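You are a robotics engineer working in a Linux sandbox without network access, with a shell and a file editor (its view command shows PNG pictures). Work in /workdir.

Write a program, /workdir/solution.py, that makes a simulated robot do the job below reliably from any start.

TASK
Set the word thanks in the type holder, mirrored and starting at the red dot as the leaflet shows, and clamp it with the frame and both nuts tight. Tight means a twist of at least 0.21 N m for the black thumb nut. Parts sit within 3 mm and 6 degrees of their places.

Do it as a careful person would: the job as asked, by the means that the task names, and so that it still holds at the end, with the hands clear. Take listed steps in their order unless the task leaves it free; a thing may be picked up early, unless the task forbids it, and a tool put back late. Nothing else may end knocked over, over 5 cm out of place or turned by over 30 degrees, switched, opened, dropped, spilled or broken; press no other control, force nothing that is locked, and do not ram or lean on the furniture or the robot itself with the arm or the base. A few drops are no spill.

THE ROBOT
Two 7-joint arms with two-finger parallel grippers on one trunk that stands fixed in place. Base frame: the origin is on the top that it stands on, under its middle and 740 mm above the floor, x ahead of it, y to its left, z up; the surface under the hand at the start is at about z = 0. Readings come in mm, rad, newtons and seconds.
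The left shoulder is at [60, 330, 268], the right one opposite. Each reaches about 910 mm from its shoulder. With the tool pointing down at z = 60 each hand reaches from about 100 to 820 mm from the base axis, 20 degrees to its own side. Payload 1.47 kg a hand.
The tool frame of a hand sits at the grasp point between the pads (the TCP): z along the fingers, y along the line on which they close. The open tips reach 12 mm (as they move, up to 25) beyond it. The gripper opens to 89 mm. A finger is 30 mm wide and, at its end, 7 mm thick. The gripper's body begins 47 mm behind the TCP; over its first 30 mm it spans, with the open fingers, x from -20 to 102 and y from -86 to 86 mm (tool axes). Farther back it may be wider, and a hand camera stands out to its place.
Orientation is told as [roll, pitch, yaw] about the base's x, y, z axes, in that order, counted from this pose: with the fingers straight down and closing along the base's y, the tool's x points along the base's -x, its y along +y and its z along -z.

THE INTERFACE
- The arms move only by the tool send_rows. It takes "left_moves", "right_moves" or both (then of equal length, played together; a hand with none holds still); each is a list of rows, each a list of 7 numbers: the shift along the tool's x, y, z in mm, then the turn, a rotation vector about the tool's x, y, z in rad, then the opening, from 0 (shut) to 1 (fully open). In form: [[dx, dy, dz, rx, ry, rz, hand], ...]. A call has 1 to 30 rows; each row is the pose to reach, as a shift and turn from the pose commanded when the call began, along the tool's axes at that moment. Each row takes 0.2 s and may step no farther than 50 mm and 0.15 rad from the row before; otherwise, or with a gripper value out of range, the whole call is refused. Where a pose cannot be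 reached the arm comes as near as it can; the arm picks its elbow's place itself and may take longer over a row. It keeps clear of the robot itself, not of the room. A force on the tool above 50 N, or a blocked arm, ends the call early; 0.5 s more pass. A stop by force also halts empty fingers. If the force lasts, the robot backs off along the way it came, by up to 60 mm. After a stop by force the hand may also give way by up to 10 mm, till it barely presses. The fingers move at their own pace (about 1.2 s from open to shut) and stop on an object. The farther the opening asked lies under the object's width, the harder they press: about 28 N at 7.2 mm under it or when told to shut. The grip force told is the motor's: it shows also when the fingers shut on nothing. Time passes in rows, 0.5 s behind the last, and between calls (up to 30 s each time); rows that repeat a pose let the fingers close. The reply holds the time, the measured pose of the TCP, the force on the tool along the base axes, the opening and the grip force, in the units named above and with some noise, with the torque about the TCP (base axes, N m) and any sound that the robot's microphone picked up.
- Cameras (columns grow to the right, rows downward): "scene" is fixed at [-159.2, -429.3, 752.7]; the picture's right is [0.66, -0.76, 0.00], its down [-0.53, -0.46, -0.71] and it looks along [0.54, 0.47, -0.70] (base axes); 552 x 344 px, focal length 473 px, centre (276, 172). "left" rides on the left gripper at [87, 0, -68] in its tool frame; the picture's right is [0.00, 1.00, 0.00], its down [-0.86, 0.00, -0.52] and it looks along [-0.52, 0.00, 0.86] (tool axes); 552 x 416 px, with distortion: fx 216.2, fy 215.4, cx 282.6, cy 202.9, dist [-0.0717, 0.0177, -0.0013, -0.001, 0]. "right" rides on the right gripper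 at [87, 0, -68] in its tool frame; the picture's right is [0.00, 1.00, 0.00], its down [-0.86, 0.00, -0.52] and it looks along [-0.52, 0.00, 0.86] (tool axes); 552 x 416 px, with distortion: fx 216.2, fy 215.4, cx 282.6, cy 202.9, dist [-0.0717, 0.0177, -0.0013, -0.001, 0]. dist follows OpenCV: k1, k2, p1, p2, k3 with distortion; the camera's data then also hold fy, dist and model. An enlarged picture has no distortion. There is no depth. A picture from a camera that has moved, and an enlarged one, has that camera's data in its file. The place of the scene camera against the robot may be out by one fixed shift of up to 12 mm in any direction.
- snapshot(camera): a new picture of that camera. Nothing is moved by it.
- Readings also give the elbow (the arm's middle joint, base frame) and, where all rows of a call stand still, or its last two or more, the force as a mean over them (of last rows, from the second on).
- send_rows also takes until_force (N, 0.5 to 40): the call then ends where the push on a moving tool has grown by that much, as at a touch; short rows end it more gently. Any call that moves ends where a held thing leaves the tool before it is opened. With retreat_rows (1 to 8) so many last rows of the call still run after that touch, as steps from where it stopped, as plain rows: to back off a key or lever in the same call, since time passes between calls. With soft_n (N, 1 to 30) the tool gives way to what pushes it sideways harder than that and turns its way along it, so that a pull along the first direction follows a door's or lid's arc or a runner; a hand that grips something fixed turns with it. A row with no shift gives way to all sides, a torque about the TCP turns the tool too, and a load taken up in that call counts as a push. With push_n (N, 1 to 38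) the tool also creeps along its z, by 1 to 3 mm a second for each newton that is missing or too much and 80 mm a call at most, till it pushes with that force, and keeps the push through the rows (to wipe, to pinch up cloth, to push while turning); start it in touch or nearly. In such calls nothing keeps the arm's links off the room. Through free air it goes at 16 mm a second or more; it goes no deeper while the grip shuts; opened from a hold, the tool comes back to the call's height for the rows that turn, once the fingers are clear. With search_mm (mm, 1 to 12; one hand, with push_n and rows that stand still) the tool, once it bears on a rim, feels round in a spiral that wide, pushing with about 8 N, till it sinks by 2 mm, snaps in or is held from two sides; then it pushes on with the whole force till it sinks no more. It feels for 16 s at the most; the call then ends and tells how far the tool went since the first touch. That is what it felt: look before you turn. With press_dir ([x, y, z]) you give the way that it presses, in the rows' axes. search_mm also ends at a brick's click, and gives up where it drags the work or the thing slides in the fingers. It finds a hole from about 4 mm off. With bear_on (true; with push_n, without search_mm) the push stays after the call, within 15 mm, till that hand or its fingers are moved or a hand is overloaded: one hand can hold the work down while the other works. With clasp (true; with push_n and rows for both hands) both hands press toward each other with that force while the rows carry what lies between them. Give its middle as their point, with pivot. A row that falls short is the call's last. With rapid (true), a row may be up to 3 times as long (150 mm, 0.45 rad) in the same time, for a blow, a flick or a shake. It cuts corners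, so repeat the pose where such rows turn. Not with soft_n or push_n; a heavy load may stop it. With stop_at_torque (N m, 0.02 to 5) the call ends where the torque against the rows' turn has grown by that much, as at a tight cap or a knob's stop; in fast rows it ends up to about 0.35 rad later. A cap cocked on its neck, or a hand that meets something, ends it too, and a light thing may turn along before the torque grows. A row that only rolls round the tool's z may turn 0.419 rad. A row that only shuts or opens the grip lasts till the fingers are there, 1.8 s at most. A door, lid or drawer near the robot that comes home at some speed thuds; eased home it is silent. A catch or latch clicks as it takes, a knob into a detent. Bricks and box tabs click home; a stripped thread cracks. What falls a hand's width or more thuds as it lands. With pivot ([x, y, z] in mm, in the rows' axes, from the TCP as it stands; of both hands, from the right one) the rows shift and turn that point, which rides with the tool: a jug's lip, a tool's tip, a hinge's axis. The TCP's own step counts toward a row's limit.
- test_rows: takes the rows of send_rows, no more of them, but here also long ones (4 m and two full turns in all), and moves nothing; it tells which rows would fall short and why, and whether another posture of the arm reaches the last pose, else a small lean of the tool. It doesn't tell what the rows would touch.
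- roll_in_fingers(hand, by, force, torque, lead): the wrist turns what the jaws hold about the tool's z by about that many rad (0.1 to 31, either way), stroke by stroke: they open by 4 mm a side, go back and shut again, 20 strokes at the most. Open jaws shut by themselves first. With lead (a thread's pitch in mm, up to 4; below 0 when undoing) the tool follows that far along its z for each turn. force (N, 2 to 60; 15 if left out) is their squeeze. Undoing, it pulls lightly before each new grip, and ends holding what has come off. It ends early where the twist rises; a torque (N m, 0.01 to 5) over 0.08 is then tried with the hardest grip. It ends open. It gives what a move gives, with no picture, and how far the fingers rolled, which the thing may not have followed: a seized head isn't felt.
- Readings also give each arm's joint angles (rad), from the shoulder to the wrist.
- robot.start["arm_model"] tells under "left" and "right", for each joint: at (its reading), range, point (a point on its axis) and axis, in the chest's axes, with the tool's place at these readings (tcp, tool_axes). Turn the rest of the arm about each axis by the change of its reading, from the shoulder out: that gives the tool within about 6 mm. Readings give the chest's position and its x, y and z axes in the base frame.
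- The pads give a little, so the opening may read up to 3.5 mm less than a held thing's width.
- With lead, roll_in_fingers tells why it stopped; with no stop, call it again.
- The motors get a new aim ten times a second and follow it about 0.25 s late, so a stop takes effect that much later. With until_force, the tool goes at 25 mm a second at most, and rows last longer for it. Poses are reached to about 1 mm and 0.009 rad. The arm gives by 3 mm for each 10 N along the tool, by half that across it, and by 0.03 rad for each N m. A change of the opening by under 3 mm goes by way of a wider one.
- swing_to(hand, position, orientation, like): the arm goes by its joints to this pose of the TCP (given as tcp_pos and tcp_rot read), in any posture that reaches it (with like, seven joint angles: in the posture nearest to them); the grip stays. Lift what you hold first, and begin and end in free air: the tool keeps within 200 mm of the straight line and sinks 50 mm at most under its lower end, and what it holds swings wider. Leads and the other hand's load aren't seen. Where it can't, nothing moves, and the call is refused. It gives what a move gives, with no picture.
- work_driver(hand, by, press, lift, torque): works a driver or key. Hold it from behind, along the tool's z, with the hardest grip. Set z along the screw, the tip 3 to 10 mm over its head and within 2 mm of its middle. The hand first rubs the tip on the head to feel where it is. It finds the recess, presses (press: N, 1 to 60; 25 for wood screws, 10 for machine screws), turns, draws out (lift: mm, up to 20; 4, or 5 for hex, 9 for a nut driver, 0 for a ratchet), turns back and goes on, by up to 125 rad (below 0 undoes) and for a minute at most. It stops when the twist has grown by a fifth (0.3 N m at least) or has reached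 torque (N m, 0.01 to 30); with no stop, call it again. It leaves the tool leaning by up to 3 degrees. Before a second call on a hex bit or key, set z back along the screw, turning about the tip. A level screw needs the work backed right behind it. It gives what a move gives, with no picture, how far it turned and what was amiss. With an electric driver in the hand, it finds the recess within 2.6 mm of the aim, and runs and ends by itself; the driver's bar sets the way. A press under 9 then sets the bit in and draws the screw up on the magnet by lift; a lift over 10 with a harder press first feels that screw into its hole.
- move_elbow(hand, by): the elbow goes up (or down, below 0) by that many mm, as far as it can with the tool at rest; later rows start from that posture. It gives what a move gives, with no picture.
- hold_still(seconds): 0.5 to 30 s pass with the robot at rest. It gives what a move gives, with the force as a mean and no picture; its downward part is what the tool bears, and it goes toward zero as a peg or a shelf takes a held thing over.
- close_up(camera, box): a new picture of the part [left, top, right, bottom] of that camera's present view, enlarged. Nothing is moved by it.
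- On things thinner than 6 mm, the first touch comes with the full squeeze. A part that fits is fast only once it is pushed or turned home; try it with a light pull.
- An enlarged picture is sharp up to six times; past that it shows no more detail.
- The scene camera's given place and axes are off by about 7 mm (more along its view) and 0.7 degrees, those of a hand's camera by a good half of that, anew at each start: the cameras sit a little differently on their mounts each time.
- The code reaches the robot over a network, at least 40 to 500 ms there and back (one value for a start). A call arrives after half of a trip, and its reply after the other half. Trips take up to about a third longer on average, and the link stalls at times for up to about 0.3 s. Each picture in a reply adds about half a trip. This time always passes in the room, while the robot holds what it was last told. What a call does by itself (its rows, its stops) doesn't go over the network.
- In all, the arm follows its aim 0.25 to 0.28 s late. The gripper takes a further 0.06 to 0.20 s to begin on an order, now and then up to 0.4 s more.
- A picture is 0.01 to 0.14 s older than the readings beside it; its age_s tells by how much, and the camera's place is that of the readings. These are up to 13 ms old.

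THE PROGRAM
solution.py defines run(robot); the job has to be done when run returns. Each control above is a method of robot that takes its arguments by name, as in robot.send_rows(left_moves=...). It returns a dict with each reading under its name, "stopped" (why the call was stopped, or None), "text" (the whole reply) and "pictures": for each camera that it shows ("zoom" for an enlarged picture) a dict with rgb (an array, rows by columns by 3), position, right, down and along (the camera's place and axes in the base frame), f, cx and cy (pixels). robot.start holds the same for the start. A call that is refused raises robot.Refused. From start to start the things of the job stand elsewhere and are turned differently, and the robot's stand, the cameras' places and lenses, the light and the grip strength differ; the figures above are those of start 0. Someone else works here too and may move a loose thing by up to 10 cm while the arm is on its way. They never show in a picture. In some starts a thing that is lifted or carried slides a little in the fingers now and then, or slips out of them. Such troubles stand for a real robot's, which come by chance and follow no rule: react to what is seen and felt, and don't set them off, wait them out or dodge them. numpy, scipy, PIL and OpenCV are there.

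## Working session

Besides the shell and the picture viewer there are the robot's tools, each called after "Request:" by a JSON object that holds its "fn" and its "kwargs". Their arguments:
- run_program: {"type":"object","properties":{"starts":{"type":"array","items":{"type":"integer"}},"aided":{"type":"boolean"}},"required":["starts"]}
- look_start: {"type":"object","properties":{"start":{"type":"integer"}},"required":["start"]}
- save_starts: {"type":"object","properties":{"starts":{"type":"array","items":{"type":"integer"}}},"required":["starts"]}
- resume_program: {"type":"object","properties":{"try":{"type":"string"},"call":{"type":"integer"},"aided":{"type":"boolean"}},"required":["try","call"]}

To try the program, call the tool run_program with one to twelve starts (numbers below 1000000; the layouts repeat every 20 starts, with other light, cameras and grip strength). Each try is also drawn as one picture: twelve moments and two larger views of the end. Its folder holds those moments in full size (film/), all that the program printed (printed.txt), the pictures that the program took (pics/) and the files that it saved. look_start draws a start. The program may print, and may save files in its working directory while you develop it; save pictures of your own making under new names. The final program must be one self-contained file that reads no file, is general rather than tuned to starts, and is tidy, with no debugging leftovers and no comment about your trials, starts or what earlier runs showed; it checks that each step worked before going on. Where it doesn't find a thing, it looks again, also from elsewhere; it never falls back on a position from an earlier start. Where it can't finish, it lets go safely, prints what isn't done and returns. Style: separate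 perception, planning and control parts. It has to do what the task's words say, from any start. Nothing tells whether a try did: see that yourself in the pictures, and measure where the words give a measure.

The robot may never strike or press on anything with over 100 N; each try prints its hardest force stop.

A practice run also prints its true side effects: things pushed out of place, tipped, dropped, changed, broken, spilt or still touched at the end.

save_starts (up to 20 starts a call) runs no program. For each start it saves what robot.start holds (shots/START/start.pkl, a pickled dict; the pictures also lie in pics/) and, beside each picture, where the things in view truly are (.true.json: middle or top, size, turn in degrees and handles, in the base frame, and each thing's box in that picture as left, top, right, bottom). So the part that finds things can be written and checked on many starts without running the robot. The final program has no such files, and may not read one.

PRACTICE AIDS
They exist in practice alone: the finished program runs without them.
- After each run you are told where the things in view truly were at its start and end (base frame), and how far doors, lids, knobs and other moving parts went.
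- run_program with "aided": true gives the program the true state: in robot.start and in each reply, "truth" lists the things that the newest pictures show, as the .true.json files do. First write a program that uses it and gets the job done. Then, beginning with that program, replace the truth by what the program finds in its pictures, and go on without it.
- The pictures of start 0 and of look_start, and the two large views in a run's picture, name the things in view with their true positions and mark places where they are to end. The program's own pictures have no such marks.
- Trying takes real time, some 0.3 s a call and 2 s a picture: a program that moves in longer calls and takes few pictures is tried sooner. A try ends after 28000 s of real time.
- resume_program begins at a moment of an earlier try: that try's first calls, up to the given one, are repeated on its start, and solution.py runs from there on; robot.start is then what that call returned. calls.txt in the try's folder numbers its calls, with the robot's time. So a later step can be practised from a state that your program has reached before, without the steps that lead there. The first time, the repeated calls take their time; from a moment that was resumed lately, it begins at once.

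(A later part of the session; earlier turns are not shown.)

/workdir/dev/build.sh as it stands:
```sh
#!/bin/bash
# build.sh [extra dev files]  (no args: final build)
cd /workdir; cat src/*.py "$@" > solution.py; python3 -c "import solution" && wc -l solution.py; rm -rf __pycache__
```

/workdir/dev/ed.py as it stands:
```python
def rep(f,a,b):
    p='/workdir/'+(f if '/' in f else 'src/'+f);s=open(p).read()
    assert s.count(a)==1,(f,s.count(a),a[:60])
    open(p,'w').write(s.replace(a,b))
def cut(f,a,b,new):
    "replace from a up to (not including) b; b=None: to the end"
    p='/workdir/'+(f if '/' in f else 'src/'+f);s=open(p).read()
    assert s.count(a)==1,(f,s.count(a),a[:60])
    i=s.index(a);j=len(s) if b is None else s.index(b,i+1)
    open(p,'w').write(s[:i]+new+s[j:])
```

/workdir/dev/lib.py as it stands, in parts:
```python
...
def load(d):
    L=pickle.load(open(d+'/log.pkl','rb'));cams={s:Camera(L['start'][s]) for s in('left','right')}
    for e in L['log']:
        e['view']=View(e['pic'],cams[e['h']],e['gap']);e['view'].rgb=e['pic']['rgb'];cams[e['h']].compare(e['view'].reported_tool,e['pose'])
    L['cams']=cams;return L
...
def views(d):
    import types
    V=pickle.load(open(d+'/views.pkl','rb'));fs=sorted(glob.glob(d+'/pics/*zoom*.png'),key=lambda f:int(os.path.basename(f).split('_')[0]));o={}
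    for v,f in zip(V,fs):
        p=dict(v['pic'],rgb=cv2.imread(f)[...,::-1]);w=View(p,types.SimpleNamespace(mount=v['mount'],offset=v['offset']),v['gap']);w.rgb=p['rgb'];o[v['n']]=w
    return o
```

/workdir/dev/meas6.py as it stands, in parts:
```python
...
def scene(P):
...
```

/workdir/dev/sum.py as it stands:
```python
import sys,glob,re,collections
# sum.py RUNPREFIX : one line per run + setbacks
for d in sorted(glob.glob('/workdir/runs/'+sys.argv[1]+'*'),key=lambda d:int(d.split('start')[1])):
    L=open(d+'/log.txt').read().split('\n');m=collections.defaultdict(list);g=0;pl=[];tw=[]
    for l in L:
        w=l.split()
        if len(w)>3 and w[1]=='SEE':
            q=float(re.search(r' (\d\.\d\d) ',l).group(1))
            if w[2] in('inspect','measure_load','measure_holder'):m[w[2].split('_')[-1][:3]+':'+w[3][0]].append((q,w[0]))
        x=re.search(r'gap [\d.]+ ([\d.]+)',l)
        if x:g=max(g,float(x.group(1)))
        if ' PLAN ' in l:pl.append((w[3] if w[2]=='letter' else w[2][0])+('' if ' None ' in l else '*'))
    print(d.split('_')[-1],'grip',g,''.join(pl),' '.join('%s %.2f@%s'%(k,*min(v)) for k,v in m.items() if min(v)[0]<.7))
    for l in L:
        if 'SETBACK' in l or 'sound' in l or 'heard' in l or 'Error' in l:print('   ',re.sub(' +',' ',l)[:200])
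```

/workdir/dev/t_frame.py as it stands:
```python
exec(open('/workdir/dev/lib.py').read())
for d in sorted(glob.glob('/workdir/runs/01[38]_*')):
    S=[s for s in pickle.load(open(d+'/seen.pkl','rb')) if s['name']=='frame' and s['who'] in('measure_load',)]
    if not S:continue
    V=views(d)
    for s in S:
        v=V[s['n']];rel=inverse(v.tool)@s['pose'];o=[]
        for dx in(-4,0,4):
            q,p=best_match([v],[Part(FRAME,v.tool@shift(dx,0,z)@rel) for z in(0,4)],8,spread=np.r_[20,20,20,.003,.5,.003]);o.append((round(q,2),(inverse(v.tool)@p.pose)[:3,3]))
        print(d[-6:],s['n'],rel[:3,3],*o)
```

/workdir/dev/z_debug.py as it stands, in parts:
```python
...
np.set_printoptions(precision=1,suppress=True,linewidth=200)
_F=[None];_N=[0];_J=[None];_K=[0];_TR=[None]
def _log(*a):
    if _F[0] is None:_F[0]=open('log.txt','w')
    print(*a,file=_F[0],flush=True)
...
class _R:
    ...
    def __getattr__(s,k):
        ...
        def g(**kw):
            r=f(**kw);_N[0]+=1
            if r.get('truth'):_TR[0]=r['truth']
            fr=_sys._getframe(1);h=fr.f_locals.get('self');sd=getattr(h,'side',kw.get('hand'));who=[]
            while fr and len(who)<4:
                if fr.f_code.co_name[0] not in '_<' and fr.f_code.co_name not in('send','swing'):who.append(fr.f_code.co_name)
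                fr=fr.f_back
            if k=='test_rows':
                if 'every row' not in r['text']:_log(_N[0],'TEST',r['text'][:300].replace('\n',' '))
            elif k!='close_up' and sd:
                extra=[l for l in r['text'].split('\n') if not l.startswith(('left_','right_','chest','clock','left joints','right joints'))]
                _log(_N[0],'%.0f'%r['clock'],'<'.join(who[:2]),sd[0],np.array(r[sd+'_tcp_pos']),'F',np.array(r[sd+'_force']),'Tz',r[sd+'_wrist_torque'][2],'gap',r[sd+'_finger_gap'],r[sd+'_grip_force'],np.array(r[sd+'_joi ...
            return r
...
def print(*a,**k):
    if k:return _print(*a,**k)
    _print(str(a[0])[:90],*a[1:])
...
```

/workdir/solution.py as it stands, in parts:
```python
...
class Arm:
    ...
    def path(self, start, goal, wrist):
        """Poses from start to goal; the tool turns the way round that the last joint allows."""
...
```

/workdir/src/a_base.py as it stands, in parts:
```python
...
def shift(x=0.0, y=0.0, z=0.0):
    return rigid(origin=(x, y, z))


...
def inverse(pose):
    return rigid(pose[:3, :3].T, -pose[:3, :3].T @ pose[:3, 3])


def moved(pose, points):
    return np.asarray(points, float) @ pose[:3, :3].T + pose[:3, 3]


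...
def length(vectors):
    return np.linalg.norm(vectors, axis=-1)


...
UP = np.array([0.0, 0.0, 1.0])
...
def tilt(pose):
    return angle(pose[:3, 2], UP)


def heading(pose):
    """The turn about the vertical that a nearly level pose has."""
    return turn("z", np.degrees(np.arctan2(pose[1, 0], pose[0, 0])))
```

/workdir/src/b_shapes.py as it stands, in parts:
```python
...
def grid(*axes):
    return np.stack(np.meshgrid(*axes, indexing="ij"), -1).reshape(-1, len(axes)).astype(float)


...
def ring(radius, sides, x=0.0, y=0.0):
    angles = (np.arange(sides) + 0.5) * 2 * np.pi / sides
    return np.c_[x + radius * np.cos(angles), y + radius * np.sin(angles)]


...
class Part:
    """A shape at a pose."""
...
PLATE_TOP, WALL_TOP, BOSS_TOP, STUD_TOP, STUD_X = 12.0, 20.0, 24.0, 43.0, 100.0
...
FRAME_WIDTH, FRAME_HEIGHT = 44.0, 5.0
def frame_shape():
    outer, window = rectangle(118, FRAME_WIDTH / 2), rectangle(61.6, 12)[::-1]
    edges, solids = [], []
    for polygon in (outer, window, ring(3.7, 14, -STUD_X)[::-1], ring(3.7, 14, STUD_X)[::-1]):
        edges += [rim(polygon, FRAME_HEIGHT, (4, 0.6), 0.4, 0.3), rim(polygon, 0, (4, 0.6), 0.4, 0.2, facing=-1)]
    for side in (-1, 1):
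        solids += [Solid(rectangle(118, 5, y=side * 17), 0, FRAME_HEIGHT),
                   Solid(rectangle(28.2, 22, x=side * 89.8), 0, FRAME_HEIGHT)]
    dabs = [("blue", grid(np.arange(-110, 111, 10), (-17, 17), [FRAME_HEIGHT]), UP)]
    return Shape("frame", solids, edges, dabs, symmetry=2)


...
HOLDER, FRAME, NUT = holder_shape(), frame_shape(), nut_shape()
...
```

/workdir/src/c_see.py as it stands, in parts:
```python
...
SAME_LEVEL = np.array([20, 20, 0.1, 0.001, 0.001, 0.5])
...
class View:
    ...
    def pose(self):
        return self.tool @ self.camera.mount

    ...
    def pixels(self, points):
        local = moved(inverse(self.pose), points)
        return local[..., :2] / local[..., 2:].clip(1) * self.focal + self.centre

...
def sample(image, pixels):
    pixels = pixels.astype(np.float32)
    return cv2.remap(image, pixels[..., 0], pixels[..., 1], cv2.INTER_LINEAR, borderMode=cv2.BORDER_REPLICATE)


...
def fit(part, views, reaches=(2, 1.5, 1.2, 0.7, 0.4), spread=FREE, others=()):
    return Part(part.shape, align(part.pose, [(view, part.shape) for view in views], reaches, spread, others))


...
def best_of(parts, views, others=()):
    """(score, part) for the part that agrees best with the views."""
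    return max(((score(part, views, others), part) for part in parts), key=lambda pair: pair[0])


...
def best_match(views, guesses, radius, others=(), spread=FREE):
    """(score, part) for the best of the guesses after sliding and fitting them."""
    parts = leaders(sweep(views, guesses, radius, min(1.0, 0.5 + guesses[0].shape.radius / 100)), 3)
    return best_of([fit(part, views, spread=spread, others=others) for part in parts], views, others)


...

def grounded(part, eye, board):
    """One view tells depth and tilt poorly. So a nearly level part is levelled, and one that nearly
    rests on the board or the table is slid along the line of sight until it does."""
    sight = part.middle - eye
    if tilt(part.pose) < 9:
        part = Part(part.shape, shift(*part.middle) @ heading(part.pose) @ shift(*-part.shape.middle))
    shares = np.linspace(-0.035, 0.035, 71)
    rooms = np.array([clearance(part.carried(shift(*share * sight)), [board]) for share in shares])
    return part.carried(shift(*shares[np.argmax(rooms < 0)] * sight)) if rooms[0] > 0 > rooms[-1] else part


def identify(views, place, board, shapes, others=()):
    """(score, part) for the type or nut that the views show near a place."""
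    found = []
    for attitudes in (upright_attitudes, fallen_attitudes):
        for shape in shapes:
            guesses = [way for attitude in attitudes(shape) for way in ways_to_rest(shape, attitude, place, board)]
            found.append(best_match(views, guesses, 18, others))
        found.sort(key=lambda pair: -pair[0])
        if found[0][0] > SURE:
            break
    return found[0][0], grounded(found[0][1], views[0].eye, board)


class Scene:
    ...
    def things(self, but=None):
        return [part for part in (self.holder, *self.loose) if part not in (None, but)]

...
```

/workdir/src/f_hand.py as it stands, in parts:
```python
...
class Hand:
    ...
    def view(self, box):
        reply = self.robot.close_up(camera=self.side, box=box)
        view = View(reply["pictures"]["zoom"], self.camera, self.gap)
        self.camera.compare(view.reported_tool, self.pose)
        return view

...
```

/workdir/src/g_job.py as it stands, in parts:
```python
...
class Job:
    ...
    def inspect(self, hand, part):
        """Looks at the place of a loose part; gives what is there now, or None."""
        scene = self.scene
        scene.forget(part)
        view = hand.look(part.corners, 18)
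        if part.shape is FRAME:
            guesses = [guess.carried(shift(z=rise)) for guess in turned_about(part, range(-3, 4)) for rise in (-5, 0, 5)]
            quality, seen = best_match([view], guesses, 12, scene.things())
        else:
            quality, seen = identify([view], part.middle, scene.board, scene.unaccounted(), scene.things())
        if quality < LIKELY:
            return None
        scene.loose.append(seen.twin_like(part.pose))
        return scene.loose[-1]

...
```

View /workdir/dev/m.png

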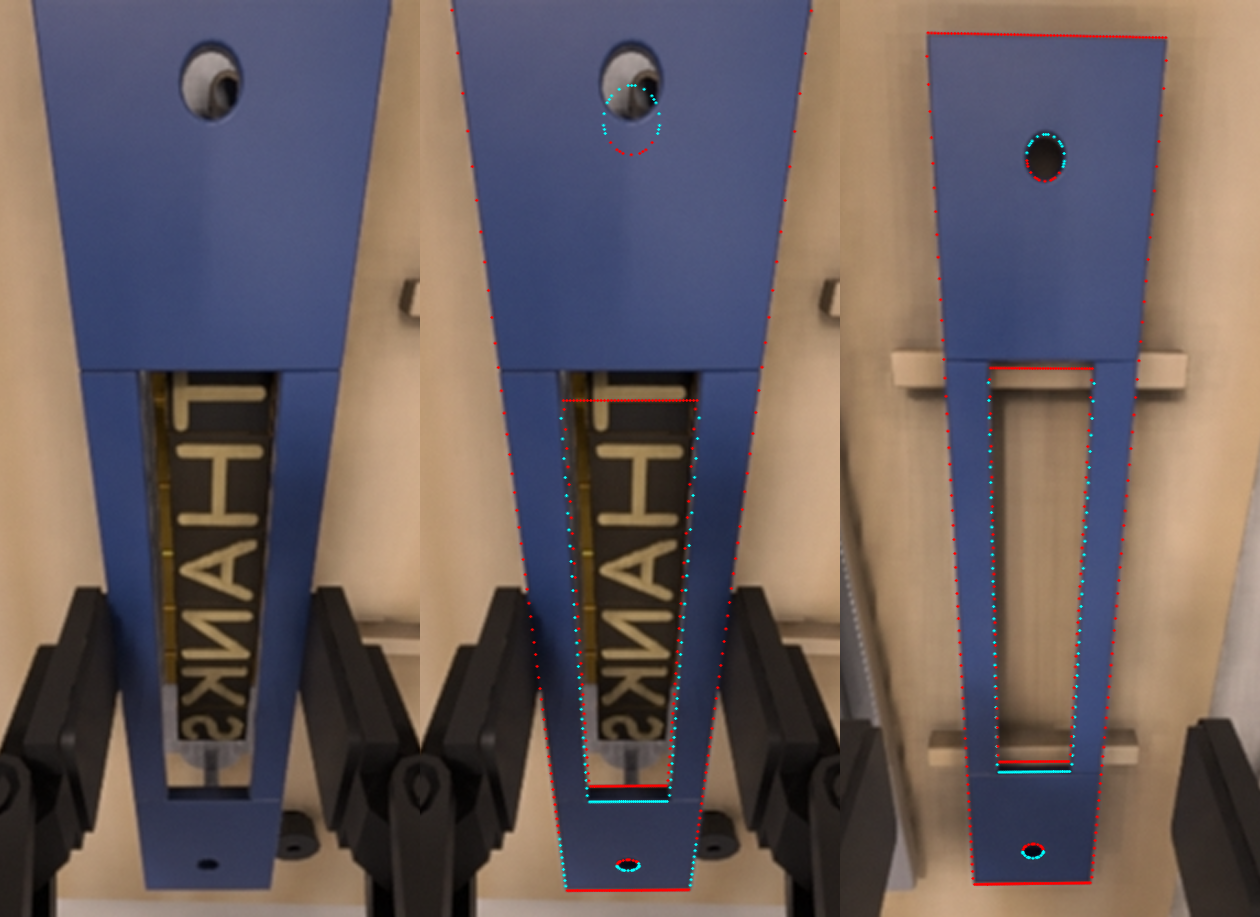

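```bash
cd /workdir; cat > dev/t.py <<'EOF'
exec(open('/workdir/dev/lib.py').read())
ims=[]
for d in sorted(glob.glob('/workdir/runs/01[38]_*'))[:4]:
    S=[s for s in pickle.load(open(d+'/seen.pkl','rb')) if s['name']=='frame' and s['who']=='inspect' and s['gap']<70][:1];V=views(d)
    for s in S:
        v=V[s['n']];p=Part(FRAME,shift(*s['pose'][:2,3],18)@heading(s['pose']));p=fit(p,[v],spread=SAME_LEVEL)
        sg=np.sign(moved(inverse(p.pose),v.eye)[0]);print(p.pose[:3,3],moved(inverse(p.pose),v.eye))
        xs=np.arange(50,125,.1);ys=np.arange(-8,24,.2)
        im=np.uint8(sample(v.rgb.astype(np.float32),v.pixels(moved(p.pose,grid(ys,xs*sg,[5])[:,[1,0,2]])).reshape(len(ys),len(xs),2)))
        xs2=np.arange(-125,-50,.1)
        im2=np.uint8(sample(v.rgb.astype(np.float32),v.pixels(moved(p.pose,grid(ys,xs2*sg,[5])[:,[1,0,2]])).reshape(len(ys),len(xs),2)))
        for I,X in((im,xs),(im2,xs2)):
            for row in(40,125):
                g=length(np.diff(cv2.GaussianBlur(I[row-3:row+4].astype(float).mean(0),(1,0),.1,None,4),axis=0));k=[i for i in range(8,len(g)-8) if g[i]==g[i-8:i+8].max() and g[i]>.5];print('  ',row,(X[k]+.05).round(1),end='')
        print();ims.append(np.hstack([im2,im]))
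cv2.imwrite('dev/m.png',np.vstack(ims)[...,::-1])
EOF
python3 dev/t.py
```

```text
[447.25   7.89  18.07] [-79.1    3.25 161.48]
   40 [ 54.   57.2  60.   63.4  96.5 100.3 104.2 118.1]   125 [ 62.8 118.4]   40 [-117.9 -106.5 -104.   -98.7  -96.3  -62.9  -58.8  -56.7  -54.1  -51.5]   125 [-120.4 -117.9  -63.2  -62. ]
[447.2    5.89  18.15] [-76.04   2.25 157.58]
   40 [ 52.4  55.8  58.4  61.9  95.2  97.6  99.7 102.3 116.7]   125 [ 60.   61.4 116.7]   40 [-118.2 -104.3  -99.   -96.6  -63.7  -59.5  -57.5  -52.4]   125 [-118.   -64.1  -62.7]
[454.39  -9.96  18.07] [ 88.09   4.78 171.99]
   40 [ 51.9  54.3  57.4  59.4  61.6  96.3 100.3 104.  118.1 120.2 122.5]   125 [ 62.6  63.7 118.1 120.2 122.6]   40 [-124.1 -117.8 -103.3  -96.2  -64.2  -62.4  -59.   -55.9  -53.7  -51.4]   125 [-117.5  -64.9  -63.5  -61.7]
[459.19 -13.73  18.02] [ 82.73   6.41 156.74]
   40 [ 54.2  57.1  61.6  63.3  96.3 100.2 104.2 118.1 122. ]   125 [ 62.5  63.6 118.1 120.2 121.9]   40 [-117.9 -103.5  -96.6  -64.6  -62.6  -59.1  -55.3  -53.4  -51. ]   125 [-117.6  -63.8  -61.9]
```

```bash
cd /workdir; sed -i 's/rectangle(61.6, 12)/rectangle(62.8, 12)/; s/rectangle(28.2, 22, x=side \* 89.8)/rectangle(27.6, 22, x=side * 90.4)/' src/b_shapes.py; python3 - <<'EOF'
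import sys;sys.path.insert(0,'dev')
from ed import *
rep('b_shapes.py','''    dabs = [("blue", grid(np.arange(-110, 111, 10), (-17, 17), [FRAME_HEIGHT]), UP)]
''','''    ends = np.outer((-1, 1), (64.8, 94.3, 105.7, 116)).ravel()
    dabs = [("blue", grid(np.arange(-110, 111, 20), (-17, 17), [FRAME_HEIGHT]), UP),
            ("blue", grid(ends, (-1.5, -0.5, 0.5, 1.5), [FRAME_HEIGHT]), UP)]
''')
rep('b_shapes.py','''    for polygon in (outer, window, ring(3.7, 14, -STUD_X)[::-1], ring(3.7, 14, STUD_X)[::-1]):''','''    for polygon in (outer, window, ring(3.7, 60, -STUD_X)[::-1], ring(3.7, 60, STUD_X)[::-1]):''')
EOF
cat > dev/t.py <<'EOF'
exec(open('/workdir/dev/lib.py').read())
for d in sorted(glob.glob('/workdir/runs/01[38]_*'))[:4]:
    S=[s for s in pickle.load(open(d+'/seen.pkl','rb')) if s['name']=='frame' and s['who']=='inspect' and s['gap']<70][:1];V=views(d)
    for s in S:
        v=V[s['n']];q,p=best_match([v],[Part(FRAME,s['pose'])],10)
        ys=np.arange(-25,25,.1);xs=np.arange(-20,20,2.)
        I=sample(v.colours,v.pixels(moved(p.pose,grid(xs,ys,[5]))).reshape(len(xs),len(ys),2)).mean(0)
        g=length(np.diff(cv2.GaussianBlur(I,(1,0),.1,None,4),axis=0));k=[i for i in range(8,len(g)-8) if g[i]==g[i-8:i+8].max() and g[i]>1];print(round(q,2),p.pose[:3,3],round(tilt(p.pose),1),(ys[k]+.05).round(1))
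EOF
python3 dev/t.py; python3 dev/t_frame.py | sed 's/array//g'
```

```text
0.94 [447.25   7.57  18.19] 0.2 [-22.1 -11.5   8.4  12.4  22.2]
0.86 [447.17   6.75  18.34] 0.3 [-22.1 -11.5   3.5   8.7  12.4  22.2]
0.95 [454.4   -9.87  18.13] 0.2 [-22.  -11.6   8.1  12.1  22. ]
0.94 [459.19 -13.61  18.05] 0.2 [-21.9 -11.5   8.7  12.1  22. ]
start0 269 [ 1.89 -0.13 25.46] (0.94, ([ 0.74, -0.12, 25.31])) (0.94, ([ 0.74, -0.12, 25.31])) (0.94, ([ 0.74, -0.12, 25.31]))
start0 260 [-3.1  -0.04 21.7 ] (0.91, ([-2.15, -0.05, 21.41])) (0.91, ([-2.15, -0.04, 21.42])) (0.91, ([-2.16, -0.05, 21.43]))
start1 266 [-1.38 -0.08 24.25] (0.89, ([ 0.87, -0.07, 23.88])) (0.89, ([ 0.87, -0.07, 23.88])) (0.89, ([ 0.87, -0.07, 23.89]))
start1 282 [-3.25 -0.08 24.54] (0.71, ([-2.39, -0.09, 24.66])) (0.71, ([-2.39, -0.09, 24.66])) (0.71, ([-2.39, -0.09, 24.66]))
start1 301 [-1.79 -0.1  24.22] (0.95, ([ 0.78, -0.12, 23.77])) (0.84, ([-0.29, -0.12, 23.94])) (0.85, ([-0.3 , -0.12, 23.94]))
start1 320 [ 0.28 -0.13 23.85] (0.94, ([ 0.95, -0.15, 23.79])) (0.94, ([ 0.95, -0.15, 23.81])) (0.94, ([ 0.95, -0.15, 23.8 ]))
start4 252 [-4.07 -0.12 25.23] (0.66, ([-2.91, -0.11, 25.31])) (0.66, ([-2.91, -0.11, 25.32])) (0.66, ([-2.92, -0.11, 25.31]))
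start4 280 [ 1.03 -0.15 24.35] (0.87, ([-0.17, -0.12, 24.37])) (0.87, ([-0.17, -0.12, 24.37])) (0.87, ([-0.17, -0.12, 24.36]))
start4 322 [-30.28  -0.09  25.67] (0.92, ([-30.29,  -0.09,  25.7 ])) (0.92, ([-30.29,  -0.09,  25.7 ])) (0.92, ([-30.3 ,  -0.09,  25.7 ]))
start4 345 [-4.09 -0.18 24.82] (0.7, ([-2.39, -0.14, 24.66])) (0.7, ([-2.38, -0.14, 24.66])) (0.66, ([-2.6 , -0.14, 24.73]))
start4 363 [-0.69 -0.16 24.21] (0.85, ([-0.11, -0.14, 23.9 ])) (0.85, ([-0.11, -0.14, 23.9 ])) (0.85, ([-0.11, -0.14, 23.9 ]))
```

```bash
cd /workdir; python3 - <<'EOF'
import sys;sys.path.insert(0,'dev')
from ed import *
rep('c_see.py','''    return best_of([fit(part, views, spread=spread, others=others) for part in parts], views, others)
''','''    parts = [fit(part, views, spread=spread, others=others) for part in parts]
    if guesses[0].shape is FRAME:  # few edges tell its place along its length
        parts += [fit(Part(FRAME, parts[0].pose @ shift(x)), views, (1, 0.7, 0.4), spread, others) for x in range(-5, 6)]
    return best_of(parts, views, others)
''')
rep('g_job.py','''            quality, seen = best_match([view], guesses, 12, scene.things())
''','''            quality, seen = best_match([view], guesses, 12, scene.things())
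            seen = grounded(seen, view.eye, [scene.board, *scene.fixtures])
''')
rep('c_see.py','def grounded(part, eye, board):','def grounded(part, eye, supports):')
rep('c_see.py','rests on the board or the table is slid','rests on a support or the table is slid')
rep('c_see.py','shift(*share * sight)), [board])','shift(*share * sight)), supports)')
rep('c_see.py','views[0].eye, board)','views[0].eye, [board])')
rep('c_see.py','if tilt(part.pose) < 9:','if tilt(part.pose) < 200 / part.shape.radius:')
EOF
python3 dev/t_frame.py | sed 's/array//g' | cut -c1-100; dev/build.sh dev/z_debug.py
```

```text
start0 269 [ 1.89 -0.13 25.46] (0.94, ([ 0.74, -0.12, 25.31])) (0.94, ([ 0.74, -0.12, 25.31])) (0.94
start0 260 [-3.1  -0.04 21.7 ] (0.91, ([-2.14, -0.05, 21.41])) (0.91, ([-2.15, -0.05, 21.41])) (0.91
start1 266 [-1.38 -0.08 24.25] (0.9, ([ 1.04, -0.05, 23.7 ])) (0.9, ([ 1.03, -0.05, 23.7 ])) (0.9, (
start1 282 [-3.25 -0.08 24.54] (0.9, ([ 1.01, -0.1 , 23.81])) (0.9, ([ 1.01, -0.09, 23.81])) (0.9, (
start1 301 [-1.79 -0.1  24.22] (0.95, ([ 0.85, -0.12, 23.71])) (0.95, ([ 0.78, -0.12, 23.79])) (0.95
start1 320 [ 0.28 -0.13 23.85] (0.95, ([ 0.96, -0.15, 23.76])) (0.95, ([ 0.95, -0.15, 23.76])) (0.95
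start4 252 [-4.07 -0.12 25.23] (0.86, ([ 0.05, -0.09, 24.36])) (0.86, ([ 0.02, -0.1 , 24.38])) (0.86
start4 280 [ 1.03 -0.15 24.35] (0.87, ([-0.17, -0.12, 24.37])) (0.87, ([-0.17, -0.12, 24.37])) (0.87
start4 322 [-30.28  -0.09  25.67] (0.92, ([-30.29,  -0.09,  25.7 ])) (0.92, ([-30.29,  -0.09,  25.7 
start4 345 [-4.09 -0.18 24.82] (0.85, ([-0.15, -0.16, 24.1 ])) (0.85, ([-0.15, -0.16, 24.1 ])) (0.85
start4 363 [-0.69 -0.16 24.21] (0.85, ([-0.1 , -0.14, 23.94])) (0.85, ([-0.11, -0.14, 23.9 ])) (0.85
1741 solution.py
```

```bash
cd /workdir; python3 - <<'EOF'
import sys;sys.path.insert(0,'dev')
from ed import *
rep('dev/z_debug.py',"""            if r.get('truth'):_TR[0]=r['truth']
""","""            if r.get('truth'):
                _TR[0]=r['truth']
                for t in r['truth']:
                    c=np.array(t['centre']);old=_WH.setdefault(t['name'],[])
                    if 'left_tcp_pos' not in r or min(length(c-r[h+'_tcp_pos']) for h in('left','right') if True)<55 and max(r['left_grip_force'],r['right_grip_force'])>5:continue
                    if not any(length(c-o)<5 for o in old):
                        if old:_log(_N[0],'TRUTH',t['name'],c,'yaw',t['yaw'],'tilt',t.get('tilt'))
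                        old.append(c)
""")
rep('dev/z_debug.py',"_F=[None];","_WH={};_F=[None];")
EOF
dev/build.sh dev/z_debug.py
```

```text
1748 solution.py
```

Request:
{"fn": "run_program", "kwargs": {"starts": [2,3,5,6,7,8,9,12,14,17,18,19], "aided": true}}

```text
start 2: the program ran to its end; ended at 878 s after 485 calls; force stops 0; side effects: none; picture: runs/020_start2/film.png
truly, at the start (base frame, mm): type holder middle [345.0, -24.0, 30.0], turned -95.0 degrees; letter t type middle [409.0, 141.0, 25.0], turned -63.0 degrees; letter h type middle [256.0, -187.0, 25.0], turned 69.0 degrees; letter a type middle [260.0, 213.0, 25.0], turned -149.0 degrees; letter n type middle [233.0, -286.0, 25.0], turned 36.0 degrees; letter k type middle [392.0, 263.0, 25.0], turned 35.0 degrees; letter s type middle [353.0, 327.0, 17.0], turned 153.0 degrees; blue clamp frame middle [455.0, -10.0, 21.0], turned -90.0 degrees; black thumb nut middle [432.0, -195.0, 15.0], turned -155.0 degrees; black thumb nut middle [397.0, -320.0, 11.0], turned -2.0 degrees; type project board middle [370.0, -10.0, 9.0], turned -90.0 degrees; leaflet middle [635.0, -10.0, 133.0], turned -90.0 degrees
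truly, at the end (base frame, mm): type holder middle [345.0, -24.0, 30.0], turned -95.0 degrees; letter t type middle [340.0, -77.0, 37.0], turned -95.0 degrees; letter h type middle [342.0, -56.0, 37.0], turned 85.0 degrees; letter a type middle [344.0, -33.0, 37.0], turned -95.0 degrees; letter n type middle [346.0, -11.0, 37.0], turned 85.0 degrees; letter k type middle [348.0, 9.0, 37.0], turned -95.0 degrees; letter s type middle [350.0, 27.0, 37.0], turned -95.0 degrees; blue clamp frame middle [345.0, -25.0, 34.0], turned -95.0 degrees; black thumb nut middle [336.0, -124.0, 44.0], turned -163.0 degrees; black thumb nut middle [354.0, 76.0, 44.0], turned 19.0 degrees
Setback: the right hand's move ended early (stopped (right hand): the held thing left the 
The word is set and clamped.

start 3: the program ran to its end; ended at 151 s after 118 calls; force stops 0; side effects: none; picture: runs/020_start3/film.png
truly, at the start (base frame, mm): type holder middle [230.0, -10.0, 30.0], turned -90.0 degrees; letter t type middle [281.0, 154.0, 25.0], turned -48.0 degrees; letter h type middle [254.0, -197.0, 25.0], turned -131.0 degrees; letter a type middle [136.0, 112.0, 25.0], turned -57.0 degrees; letter n type middle [206.0, -339.0, 11.0], turned -76.0 degrees; letter k type middle [287.0, 261.0, 25.0], turned 37.0 degrees; letter s type middle [193.0, 227.0, 25.0], turned -22.0 degrees; blue clamp frame middle [355.0, -10.0, 21.0], turned -90.0 degrees; black thumb nut middle [300.0, -195.0, 15.0], turned 90.0 degrees; black thumb nut middle [280.0, -387.0, 7.0], turned -124.0 degrees; leaflet middle [538.0, -53.0, 133.0], turned -89.0 degrees; type project board middle [270.0, -10.0, 9.0], turned -90.0 degrees
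truly, at the end (base frame, mm): type holder middle [230.0, -10.0, 30.0], turned -90.0 degrees; letter t type middle [281.0, 154.0, 25.0], turned -48.0 degrees; letter h type middle [254.0, -197.0, 25.0], turned -131.0 degrees; letter a type middle [136.0, 112.0, 25.0], turned -57.0 degrees; letter n type middle [206.0, -339.0, 11.0], turned -76.0 degrees; letter k type middle [287.0, 261.0, 25.0], turned 37.0 degrees; letter s type middle [193.0, 227.0, 25.0], turned -22.0 degrees; blue clamp frame middle [355.0, -10.0, 21.0], turned -90.0 degrees; black thumb nut middle [300.0, -195.0, 15.0], turned 90.0 degrees; black thumb nut middle [280.0, -387.0, 7.0], turned -124.0 degrees; leaflet middle [538.0, -53.0, 133.0], turned -89.0 degrees; type project board middle [270.0, -10.0, 9.0], turned -90.0 degrees
Setback: no free way for the left hand.
Setback: no free way for the right hand.
Setback: no free way for the left hand.
Setback: no free way for the left hand.
Setback: no free way for the right hand.
Not done: the letter T is not in its place; the letter H is not in its place; the letter A

start 5: the program ran to its end; ended at 1849 s after 1101 calls; force stops 0; side effects: none; picture: runs/020_start5/film.png
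truly, at the start (base frame, mm): type holder middle [209.0, -113.0, 28.0], turned -120.0 degrees; letter t type middle [385.0, 96.0, 25.0], turned 144.0 degrees; letter h type middle [339.0, -250.0, 25.0], turned -156.0 degrees; letter a type middle [294.0, 117.0, 25.0], turned -36.0 degrees; letter n type middle [251.0, -304.0, 25.0], turned 60.0 degrees; letter k type middle [360.0, 158.0, 25.0], turned 47.0 degrees; letter s type middle [414.0, 246.0, 17.0], turned -91.0 degrees; blue clamp frame middle [455.0, -110.0, 21.0], turned -90.0 degrees; black thumb nut middle [390.0, -255.0, 15.0], turned 106.0 degrees; black thumb nut middle [365.0, -347.0, 15.0], turned 81.0 degrees; leaflet middle [635.0, -125.0, 133.0], turned -91.0 degrees; type project board middle [370.0, -110.0, 9.0], turned -90.0 degrees
truly, at the end (base frame, mm): type holder middle [208.0, -114.0, 28.0], turned -120.0 degrees; letter t type middle [180.0, -159.0, 34.0], turned -120.0 degrees; letter h type middle [191.0, -141.0, 34.0], turned -120.0 degrees; letter a type middle [202.0, -121.0, 35.0], turned -120.0 degrees; letter n type middle [214.0, -102.0, 36.0], turned 60.0 degrees; letter k type middle [224.0, -85.0, 37.0], turned -120.0 degrees; letter s type middle [233.0, -69.0, 38.0], turned -120.0 degrees; blue clamp frame middle [207.0, -113.0, 33.0], turned -120.0 degrees; black thumb nut middle [340.0, -89.0, 15.0], turned 165.0 degrees; black thumb nut middle [440.0, -329.0, 15.0], turned 135.0 degrees
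Setback: the nut could not be taken.
Setback: the holder with its red dot was not found.
Setback: the nut could not be taken.
Setback: the holder with its red dot was not found.
Setback: the nut could not be taken.
Not done: the nut is not in its place; the nut is not in its place; a nut is not tight; a

start 6: the program ran to its end; ended at 188 s after 144 calls; force stops 0; side effects: none; picture: runs/020_start6/film.png
truly, at the start (base frame, mm): type holder middle [244.0, 63.0, 30.0], turned 105.0 degrees; letter t type middle [345.0, 127.0, 25.0], turned -102.0 degrees; letter h type middle [144.0, -124.0, 12.0], turned -9.0 degrees; letter a type middle [189.0, 241.0, 25.0], turned 134.0 degrees; letter n type middle [273.0, -252.0, 25.0], turned 76.0 degrees; letter k type middle [375.0, 299.0, 25.0], turned 38.0 degrees; letter s type middle [308.0, 311.0, 25.0], turned -174.0 degrees; blue clamp frame middle [405.0, 40.0, 21.0], turned -90.0 degrees; black thumb nut middle [350.0, -58.0, 15.0], turned 90.0 degrees; black thumb nut middle [338.0, -179.0, 15.0], turned 148.0 degrees; type project board middle [320.0, 40.0, 9.0], turned -90.0 degrees; leaflet middle [585.0, 40.0, 133.0], turned -90.0 degrees
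truly, at the end (base frame, mm): type holder middle [244.0, 63.0, 30.0], turned 105.0 degrees; letter t type middle [231.0, 113.0, 37.0], turned 105.0 degrees; letter h type middle [144.0, -124.0, 12.0], turned -9.0 degrees; letter a type middle [189.0, 241.0, 25.0], turned 134.0 degrees; letter n type middle [273.0, -252.0, 25.0], turned 76.0 degrees; letter k type middle [375.0, 299.0, 25.0], turned 38.0 degrees; letter s type middle [308.0, 311.0, 25.0], turned -174.0 degrees; blue clamp frame middle [405.0, 40.0, 21.0], turned -90.0 degrees; black thumb nut middle [350.0, -58.0, 15.0], turned 90.0 degrees; black thumb nut middle [338.0, -179.0, 15.0], turned 148.0 degrees
Setback: no free way for the right hand.
Setback: no free way for the left hand.
Setback: no free way for the left hand.
Setback: no free way for the right hand.
Setback: no free way for the left hand.
Not done: the letter H is not in its place; the letter A is not in its place; the letter N

start 7: the program ran to its end; ended at 1313 s after 693 calls; force stops 0; side effects: none; picture: runs/020_start7/film.png
truly, at the start (base frame, mm): type holder middle [327.0, -30.0, 30.0], turned -91.0 degrees; letter t type middle [370.0, 173.0, 25.0], turned 94.0 degrees; letter h type middle [267.0, -185.0, 25.0], turned -13.0 degrees; letter a type middle [250.0, 57.0, 25.0], turned -79.0 degrees; letter n type middle [231.0, -245.0, 25.0], turned 54.0 degrees; letter k type middle [373.0, 248.0, 25.0], turned -179.0 degrees; letter s type middle [195.0, 249.0, 8.0], turned -44.0 degrees; blue clamp frame middle [452.0, -32.0, 21.0], turned -91.0 degrees; black thumb nut middle [389.0, -111.0, 15.0], turned -175.0 degrees; black thumb nut middle [367.0, -273.0, 15.0], turned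 -14.0 degrees; leaflet middle [635.0, -10.0, 133.0], turned -90.0 degrees; type project board middle [367.0, -31.0, 9.0], turned -91.0 degrees
truly, at the end (base frame, mm): type holder middle [326.0, -33.0, 30.0], turned -91.0 degrees; letter t type middle [325.0, -86.0, 37.0], turned -91.0 degrees; letter h type middle [325.0, -65.0, 37.0], turned -91.0 degrees; letter a type middle [326.0, -41.0, 37.0], turned -91.0 degrees; letter n type middle [326.0, -20.0, 37.0], turned 89.0 degrees; letter k type middle [327.0, 1.0, 37.0], turned -91.0 degrees; letter s type middle [327.0, 19.0, 37.0], turned 89.0 degrees; blue clamp frame middle [325.0, -33.0, 34.0], turned -91.0 degrees; black thumb nut middle [328.0, 67.0, 44.0], turned -154.0 degrees; black thumb nut middle [325.0, -133.0, 44.0], turned -6.0 degrees
Setback: the fingers missed the letter S.
Setback: the fingers missed the letter S.
Setback: the fingers missed the letter S.
Setback: the fingers missed the letter S.
The word is set and clamped.

start 8: the program ran to its end; ended at 327 s after 217 calls; force stops 0; side effects: none; picture: runs/020_start8/film.png
truly, at the start (base frame, mm): type holder middle [289.0, 126.0, 30.0], turned 117.0 degrees; letter t type middle [328.0, 288.0, 25.0], turned 19.0 degrees; letter h type middle [281.0, -37.0, 25.0], turned 86.0 degrees; letter a type middle [277.0, 291.0, 25.0], turned 28.0 degrees; letter n type middle [176.0, -251.0, 17.0], turned -105.0 degrees; letter k type middle [403.0, 332.0, 25.0], turned 81.0 degrees; letter s type middle [279.0, 375.0, 25.0], turned -157.0 degrees; blue clamp frame middle [453.0, 104.0, 21.0], turned -89.0 degrees; black thumb nut middle [405.0, -116.0, 15.0], turned 40.0 degrees; black thumb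 nut middle [337.0, -266.0, 7.0], turned -118.0 degrees; type project board middle [368.0, 104.0, 9.0], turned -89.0 degrees; leaflet middle [640.0, 63.0, 133.0], turned -89.0 degrees
truly, at the end (base frame, mm): type holder middle [289.0, 126.0, 30.0], turned 117.0 degrees; letter t type middle [266.0, 173.0, 37.0], turned 117.0 degrees; letter h type middle [275.0, 154.0, 37.0], turned 117.0 degrees; letter a type middle [285.0, 133.0, 37.0], turned 117.0 degrees; letter n type middle [176.0, -251.0, 17.0], turned -105.0 degrees; letter k type middle [403.0, 332.0, 25.0], turned 81.0 degrees; letter s type middle [279.0, 375.0, 25.0], turned -157.0 degrees; blue clamp frame middle [453.0, 104.0, 21.0], turned -89.0 degrees; black thumb nut middle [405.0, -116.0, 15.0], turned 40.0 degrees; black thumb nut middle [337.0, -266.0, 7.0], turned -118.0 degrees
Setback: no free way for the left hand.
Setback: no free way for the left hand.
Setback: no free way for the left hand.
Setback: no free way for the left hand.
Setback: no free way for the left hand.
Not done: the letter N is not in its place; the letter K is not in its place; the letter S

start 9: the program ran to its end; ended at 942 s after 589 calls; force stops 0; side effects: none; picture: runs/020_start9/film.png
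truly, at the start (base frame, mm): type holder middle [211.0, -2.0, 27.0], turned -93.0 degrees; letter t type middle [399.0, 126.0, 25.0], turned -73.0 degrees; letter h type middle [363.0, -256.0, 25.0], turned 162.0 degrees; letter a type middle [323.0, 202.0, 25.0], turned -104.0 degrees; letter n type middle [288.0, -289.0, 25.0], turned 169.0 degrees; letter k type middle [388.0, 262.0, 25.0], turned 31.0 degrees; letter s type middle [310.0, 287.0, 25.0], turned -74.0 degrees; blue clamp frame middle [455.0, -10.0, 21.0], turned -90.0 degrees; black thumb nut middle [381.0, -145.0, 15.0], turned -105.0 degrees; black thumb nut middle [422.0, -302.0, 15.0], turned -75.0 degrees; leaflet middle [635.0, 23.0, 133.0], turned -89.0 degrees; type project board middle [370.0, -10.0, 9.0], turned -90.0 degrees
truly, at the end (base frame, mm): type holder middle [206.0, -6.0, 26.0], turned -91.0 degrees; letter t type middle [204.0, -59.0, 34.0], turned -91.0 degrees; letter h type middle [204.0, -38.0, 34.0], turned -91.0 degrees; letter a type middle [205.0, -15.0, 34.0], turned -91.0 degrees; letter n type middle [205.0, 7.0, 34.0], turned 89.0 degrees; letter k type middle [205.0, 27.0, 34.0], turned -91.0 degrees; letter s type middle [205.0, 46.0, 34.0], turned 89.0 degrees; blue clamp frame middle [205.0, -7.0, 31.0], turned -91.0 degrees; black thumb nut middle [205.0, 94.0, 41.0], turned -97.0 degrees; black thumb nut middle [203.0, -106.0, 40.0], turned -8.0 degrees
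The word is set and clamped.

start 12: the program ran to its end; ended at 400 s after 237 calls; force stops 0; side effects: none; picture: runs/020_start12/film.png
truly, at the start (base frame, mm): type holder middle [215.0, 25.0, 28.0], turned -96.0 degrees; letter t type middle [372.0, 137.0, 25.0], turned -109.0 degrees; letter h type middle [331.0, -177.0, 25.0], turned -77.0 degrees; letter a type middle [261.0, 208.0, 25.0], turned -103.0 degrees; letter n type middle [218.0, -243.0, 22.0], turned 116.0 degrees; letter k type middle [395.0, 350.0, 17.0], turned 155.0 degrees; letter s type middle [275.0, 322.0, 17.0], turned -103.0 degrees; blue clamp frame middle [458.0, -17.0, 21.0], turned -89.0 degrees; black thumb nut middle [439.0, -190.0, 15.0], turned 14.0 degrees; black thumb nut middle [378.0, -278.0, 15.0], turned 105.0 degrees; type project board middle [373.0, -18.0, 9.0], turned -89.0 degrees; leaflet middle [635.0, -10.0, 133.0], turned -90.0 degrees
truly, at the end (base frame, mm): type holder middle [214.0, 23.0, 28.0], turned -96.0 degrees; letter t type middle [207.0, -29.0, 34.0], turned -96.0 degrees; letter h type middle [209.0, -8.0, 35.0], turned -96.0 degrees; letter a type middle [212.0, 15.0, 35.0], turned -96.0 degrees; letter n type middle [218.0, -244.0, 22.0], turned 115.0 degrees; letter k type middle [395.0, 350.0, 17.0], turned 155.0 degrees; letter s type middle [275.0, 322.0, 17.0], turned -103.0 degrees; blue clamp frame middle [458.0, -17.0, 21.0], turned -89.0 degrees; black thumb nut middle [439.0, -190.0, 15.0], turned 14.0 degrees; black thumb nut middle [379.0, -278.0, 15.0], turned 105.0 degrees
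Setback: the fingers missed the letter H.
Setback: it found no way there; nothing moved.
Setback: the holder with its red dot was not found.
Setback: it found no way there; nothing moved.
Setback: the holder with its red dot was not found.
Not done: the letter N is not in its place; the letter K is not in its place; the letter S

start 14: the program ran to its end; ended at 428 s after 308 calls; force stops 0; side effects: none; picture: runs/020_start14/film.png
truly, at the start (base frame, mm): type holder middle [220.0, -108.0, 29.0], turned -57.0 degrees; letter t type middle [395.0, 107.0, 25.0], turned 84.0 degrees; letter h type middle [272.0, -259.0, 25.0], turned 6.0 degrees; letter a type middle [187.0, 132.0, 11.0], turned 163.0 degrees; letter n type middle [277.0, -310.0, 25.0], turned 171.0 degrees; letter k type middle [424.0, 145.0, 25.0], turned -94.0 degrees; letter s type middle [201.0, 195.0, 8.0], turned -34.0 degrees; blue clamp frame middle [455.0, -110.0, 21.0], turned -90.0 degrees; black thumb nut middle [383.0, -216.0, 15.0], turned -133.0 degrees; black thumb nut middle [358.0, -280.0, 15.0], turned 50.0 degrees; leaflet middle [630.0, -47.0, 133.0], turned -89.0 degrees; type project board middle [370.0, -110.0, 9.0], turned -90.0 degrees
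truly, at the end (base frame, mm): type holder middle [220.0, -108.0, 29.0], turned -57.0 degrees; letter t type middle [247.0, -152.0, 39.0], turned -57.0 degrees; letter h type middle [235.0, -133.0, 38.0], turned -58.0 degrees; letter a type middle [317.0, 52.0, 19.0], turned 179.0 degrees; letter n type middle [277.0, -310.0, 25.0], turned 171.0 degrees; letter k type middle [424.0, 145.0, 25.0], turned -94.0 degrees; letter s type middle [201.0, 195.0, 8.0], turned -34.0 degrees; blue clamp frame middle [455.0, -110.0, 21.0], turned -90.0 degrees; black thumb nut middle [383.0, -216.0, 15.0], turned -133.0 degrees; black thumb nut middle [358.0, -280.0, 15.0], turned 50.0 degrees
Setback: the fingers missed the letter H.
Setback: the fingers missed the letter A.
Setback: the fingers missed the letter A.
Setback: the fingers missed the letter A.
Setback: the fingers missed the letter A.
Not done: the letter A is not in its place; the letter N is not in its place; the letter K

start 17: the program ran to its end; ended at 385 s after 298 calls; force stops 0; side effects: none; picture: runs/020_start17/film.png
truly, at the start (base frame, mm): type holder middle [187.0, -2.0, 30.0], turned 55.0 degrees; letter t type middle [329.0, 173.0, 25.0], turned 179.0 degrees; letter h type middle [252.0, -171.0, 25.0], turned 168.0 degrees; letter a type middle [269.0, 150.0, 25.0], turned 73.0 degrees; letter n type middle [195.0, -262.0, 25.0], turned 25.0 degrees; letter k type middle [308.0, 341.0, 17.0], turned -62.0 degrees; letter s type middle [292.0, 229.0, 25.0], turned -47.0 degrees; blue clamp frame middle [401.0, -18.0, 21.0], turned -91.0 degrees; black thumb nut middle [299.0, -242.0, 15.0], turned 174.0 degrees; black thumb nut middle [338.0, -293.0,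 15.0], turned 40.0 degrees; leaflet middle [585.0, -10.0, 133.0], turned -90.0 degrees; type project board middle [316.0, -16.0, 9.0], turned -91.0 degrees
truly, at the end (base frame, mm): type holder middle [187.0, -2.0, 29.0], turned 55.0 degrees; letter t type middle [217.0, 41.0, 37.0], turned 55.0 degrees; letter h type middle [205.0, 24.0, 37.0], turned -125.0 degrees; letter a type middle [192.0, 5.0, 37.0], turned 55.0 degrees; letter n type middle [180.0, -13.0, 37.0], turned -125.0 degrees; letter k type middle [168.0, -29.0, 37.0], turned 55.0 degrees; letter s type middle [158.0, -44.0, 37.0], turned -125.0 degrees; blue clamp frame middle [187.0, -3.0, 34.0], turned -125.0 degrees; black thumb nut middle [299.0, -242.0, 15.0], turned 174.0 degrees; black thumb nut middle [338.0, -293.0, 15.0], turned 40.0 degrees
Setback: no free way for the right hand.
Setback: no free way for the left hand.
Setback: no free way for the right hand.
Setback: no free way for the left hand.
Setback: no free way for the right hand.
Not done: the nut is not in its place; the nut is not in its place; a nut is not tight; a

start 18: the program ran to its end; ended at 124 s after 111 calls; force stops 0; side effects: none; picture: runs/020_start18/film.png
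truly, at the start (base frame, mm): type holder middle [220.0, -23.0, 30.0], turned 87.0 degrees; letter t type middle [290.0, 184.0, 25.0], turned -172.0 degrees; letter h type middle [177.0, -216.0, 25.0], turned 45.0 degrees; letter a type middle [183.0, 211.0, 25.0], turned -169.0 degrees; letter n type middle [227.0, -340.0, 17.0], turned 164.0 degrees; letter k type middle [288.0, 283.0, 25.0], turned 83.0 degrees; letter s type middle [97.0, 234.0, 8.0], turned -162.0 degrees; blue clamp frame middle [355.0, -10.0, 21.0], turned -90.0 degrees; black thumb nut middle [297.0, -154.0, 15.0], turned 147.0 degrees; black thumb nut middle [313.0, -244.0, 15.0], turned 108.0 degrees; leaflet middle [538.0, -62.0, 133.0], turned -89.0 degrees; type project board middle [270.0, -10.0, 9.0], turned -90.0 degrees
truly, at the end (base frame, mm): type holder middle [220.0, -23.0, 30.0], turned 87.0 degrees; letter t type middle [290.0, 184.0, 25.0], turned -172.0 degrees; letter h type middle [177.0, -216.0, 25.0], turned 45.0 degrees; letter a type middle [183.0, 211.0, 25.0], turned -169.0 degrees; letter n type middle [227.0, -340.0, 17.0], turned 164.0 degrees; letter k type middle [288.0, 283.0, 25.0], turned 83.0 degrees; letter s type middle [97.0, 234.0, 8.0], turned -162.0 degrees; blue clamp frame middle [355.0, -10.0, 21.0], turned -90.0 degrees; black thumb nut middle [297.0, -154.0, 15.0], turned 147.0 degrees; black thumb nut middle [313.0, -244.0, 15.0], turned 108.0 degrees; leaflet middle [538.0, -62.0, 133.0], turned -89.0 degrees; type project board middle [270.0, -10.0, 9.0], turned -90.0 degrees
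Setback: no free way for the right hand.
Setback: the holder with its red dot was not found.
Setback: no free way for the left hand.
Setback: no free way for the right hand.
Setback: no free way for the left hand.
Not done: the letter T is not in its place; the letter H is not in its place; the letter A

start 19: the program ran to its end; ended at 145 s after 118 calls; force stops 0; side effects: none; picture: runs/020_start19/film.png
truly, at the start (base frame, mm): type holder middle [182.0, 84.0, 30.0], turned 50.0 degrees; letter t type middle [324.0, 294.0, 25.0], turned 125.0 degrees; letter h type middle [106.0, -69.0, 21.0], turned 117.0 degrees; letter a type middle [137.0, 229.0, 25.0], turned -58.0 degrees; letter n type middle [116.0, -154.0, 23.0], turned -100.0 degrees; letter k type middle [272.0, 363.0, 25.0], turned 102.0 degrees; letter s type middle [172.0, 349.0, 25.0], turned -171.0 degrees; blue clamp frame middle [355.0, 90.0, 21.0], turned -90.0 degrees; black thumb nut middle [265.0, -104.0, 15.0], turned 86.0 degrees; black thumb nut middle [241.0, -201.0, 15.0], turned 167.0 degrees; leaflet middle [542.0, 100.0, 133.0], turned -90.0 degrees; type project board middle [270.0, 90.0, 9.0], turned -90.0 degrees
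truly, at the end (base frame, mm): type holder middle [182.0, 84.0, 30.0], turned 50.0 degrees; letter t type middle [324.0, 294.0, 25.0], turned 125.0 degrees; letter h type middle [106.0, -69.0, 21.0], turned 117.0 degrees; letter a type middle [137.0, 229.0, 25.0], turned -58.0 degrees; letter n type middle [116.0, -154.0, 23.0], turned -100.0 degrees; letter k type middle [272.0, 363.0, 25.0], turned 102.0 degrees; letter s type middle [172.0, 349.0, 25.0], turned -171.0 degrees; blue clamp frame middle [355.0, 90.0, 21.0], turned -90.0 degrees; black thumb nut middle [265.0, -104.0, 15.0], turned 86.0 degrees; black thumb nut middle [241.0, -201.0, 15.0], turned 167.0 degrees; type project board middle [270.0, 90.0, 9.0], turned -90.0 degrees; leaflet middle [542.0, 100.0, 133.0], turned -90.0 degrees
Setback: no free way for the left hand.
Setback: no free way for the right hand.
Setback: no free way for the right hand.
Setback: no free way for the left hand.
Setback: no free way for the left hand.
Not done: the letter T is not in its place; the letter H is not in its place; the letter A
```

```bash
cd /workdir; python3 dev/sum.py 020 | cut -c1-150
```

```text
start2 grip 22.5 THANKSffnn loa:l 0.68@141 hol:h 0.68@288
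    226 SETBACK the right hand's move ended early (stopped (right hand): the held thing left the tool; the commanded pose is now the measured one)
start3 grip 0.2 TTTTT 
    39 SETBACK no free way for the left hand
    58 SETBACK no free way for the right hand
    77 SETBACK no free way for the left hand
    97 SETBACK no free way for the left hand
    118 SETBACK no free way for the right hand
    118 SETBACK no free way for the left hand
    118 SETBACK no free way for the right hand
start5 grip 28.7 THANKSfn*n*n*n*n*n*n*n*n*n*n*n*n*n*n*n*n*n*n*n*n*n*n*n*n*n*n*n*n*n* loa:l 0.60@178
    533 SETBACK the nut could not be taken
    549 SETBACK the holder with its red dot was not found
    816 SETBACK the nut could not be taken
    831 SETBACK the holder with its red dot was not found
    1098 SETBACK the nut could not be taken
start6 grip 28.4 TH*N*N*H* 
    72 SETBACK no free way for the right hand
    95 SETBACK no free way for the left hand
    116 SETBACK no free way for the left hand
    138 SETBACK no free way for the right hand
    142 SETBACK no free way for the left hand
start7 grip 28.7 THANKS*S*S*S*S*S*Sfnn loa:l 0.59@151 hol:h 0.60@599
    216 SETBACK the fingers missed the letter S
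    291 SETBACK the fingers missed the letter S
    328 SETBACK the fingers missed the letter S
    363 SETBACK the fingers missed the letter S
start8 grip 28.4 THANNNNN 
    125 SETBACK no free way for the left hand
    151 SETBACK no free way for the left hand
    172 SETBACK no free way for the left hand
    193 SETBACK no free way for the left hand
    214 SETBACK no free way for the left hand
start9 grip 28.6 THANKSfnn loa:l 0.58@156
start12 grip 27.4 THHANN loa:l 0.65@58
    91 SETBACK the fingers missed the letter H
    200 SETBACK the holder with its red dot was not found
    233 SETBACK the holder with its red dot was not found
start14 grip 28.7 THHN*A*A*A*A*A*A*A*A* 
    83 SETBACK the fingers missed the letter H
    187 SETBACK the fingers missed the letter A
    222 SETBACK the fingers missed the letter A
    265 SETBACK the fingers missed the letter A
    303 SETBACK the fingers missed the letter A
start17 grip 23.8 TTTTHANKSfn 
    37 SETBACK no free way for the right hand
    56 SETBACK no free way for the left hand
    75 SETBACK no free way for the right hand
    293 SETBACK no free way for the left hand
    296 SETBACK no free way for the right hand
start18 grip 0.2 TTTT 
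    38 SETBACK no free way for the right hand
    50 SETBACK the holder with its red dot was not found
    72 SETBACK no free way for the left hand
    91 SETBACK no free way for the right hand
    111 SETBACK no free way for the left hand
    111 SETBACK no free way for the left hand
    111 SETBACK no free way for the right hand
start19 grip 0.2 TTTTT 
    37 SETBACK no free way for the left hand
    56 SETBACK no free way for the right hand
    75 SETBACK no free way for the right hand
    96 SETBACK no free way for the left hand
    117 SETBACK no free way for the left hand
    117 SETBACK no free way for the left hand
```

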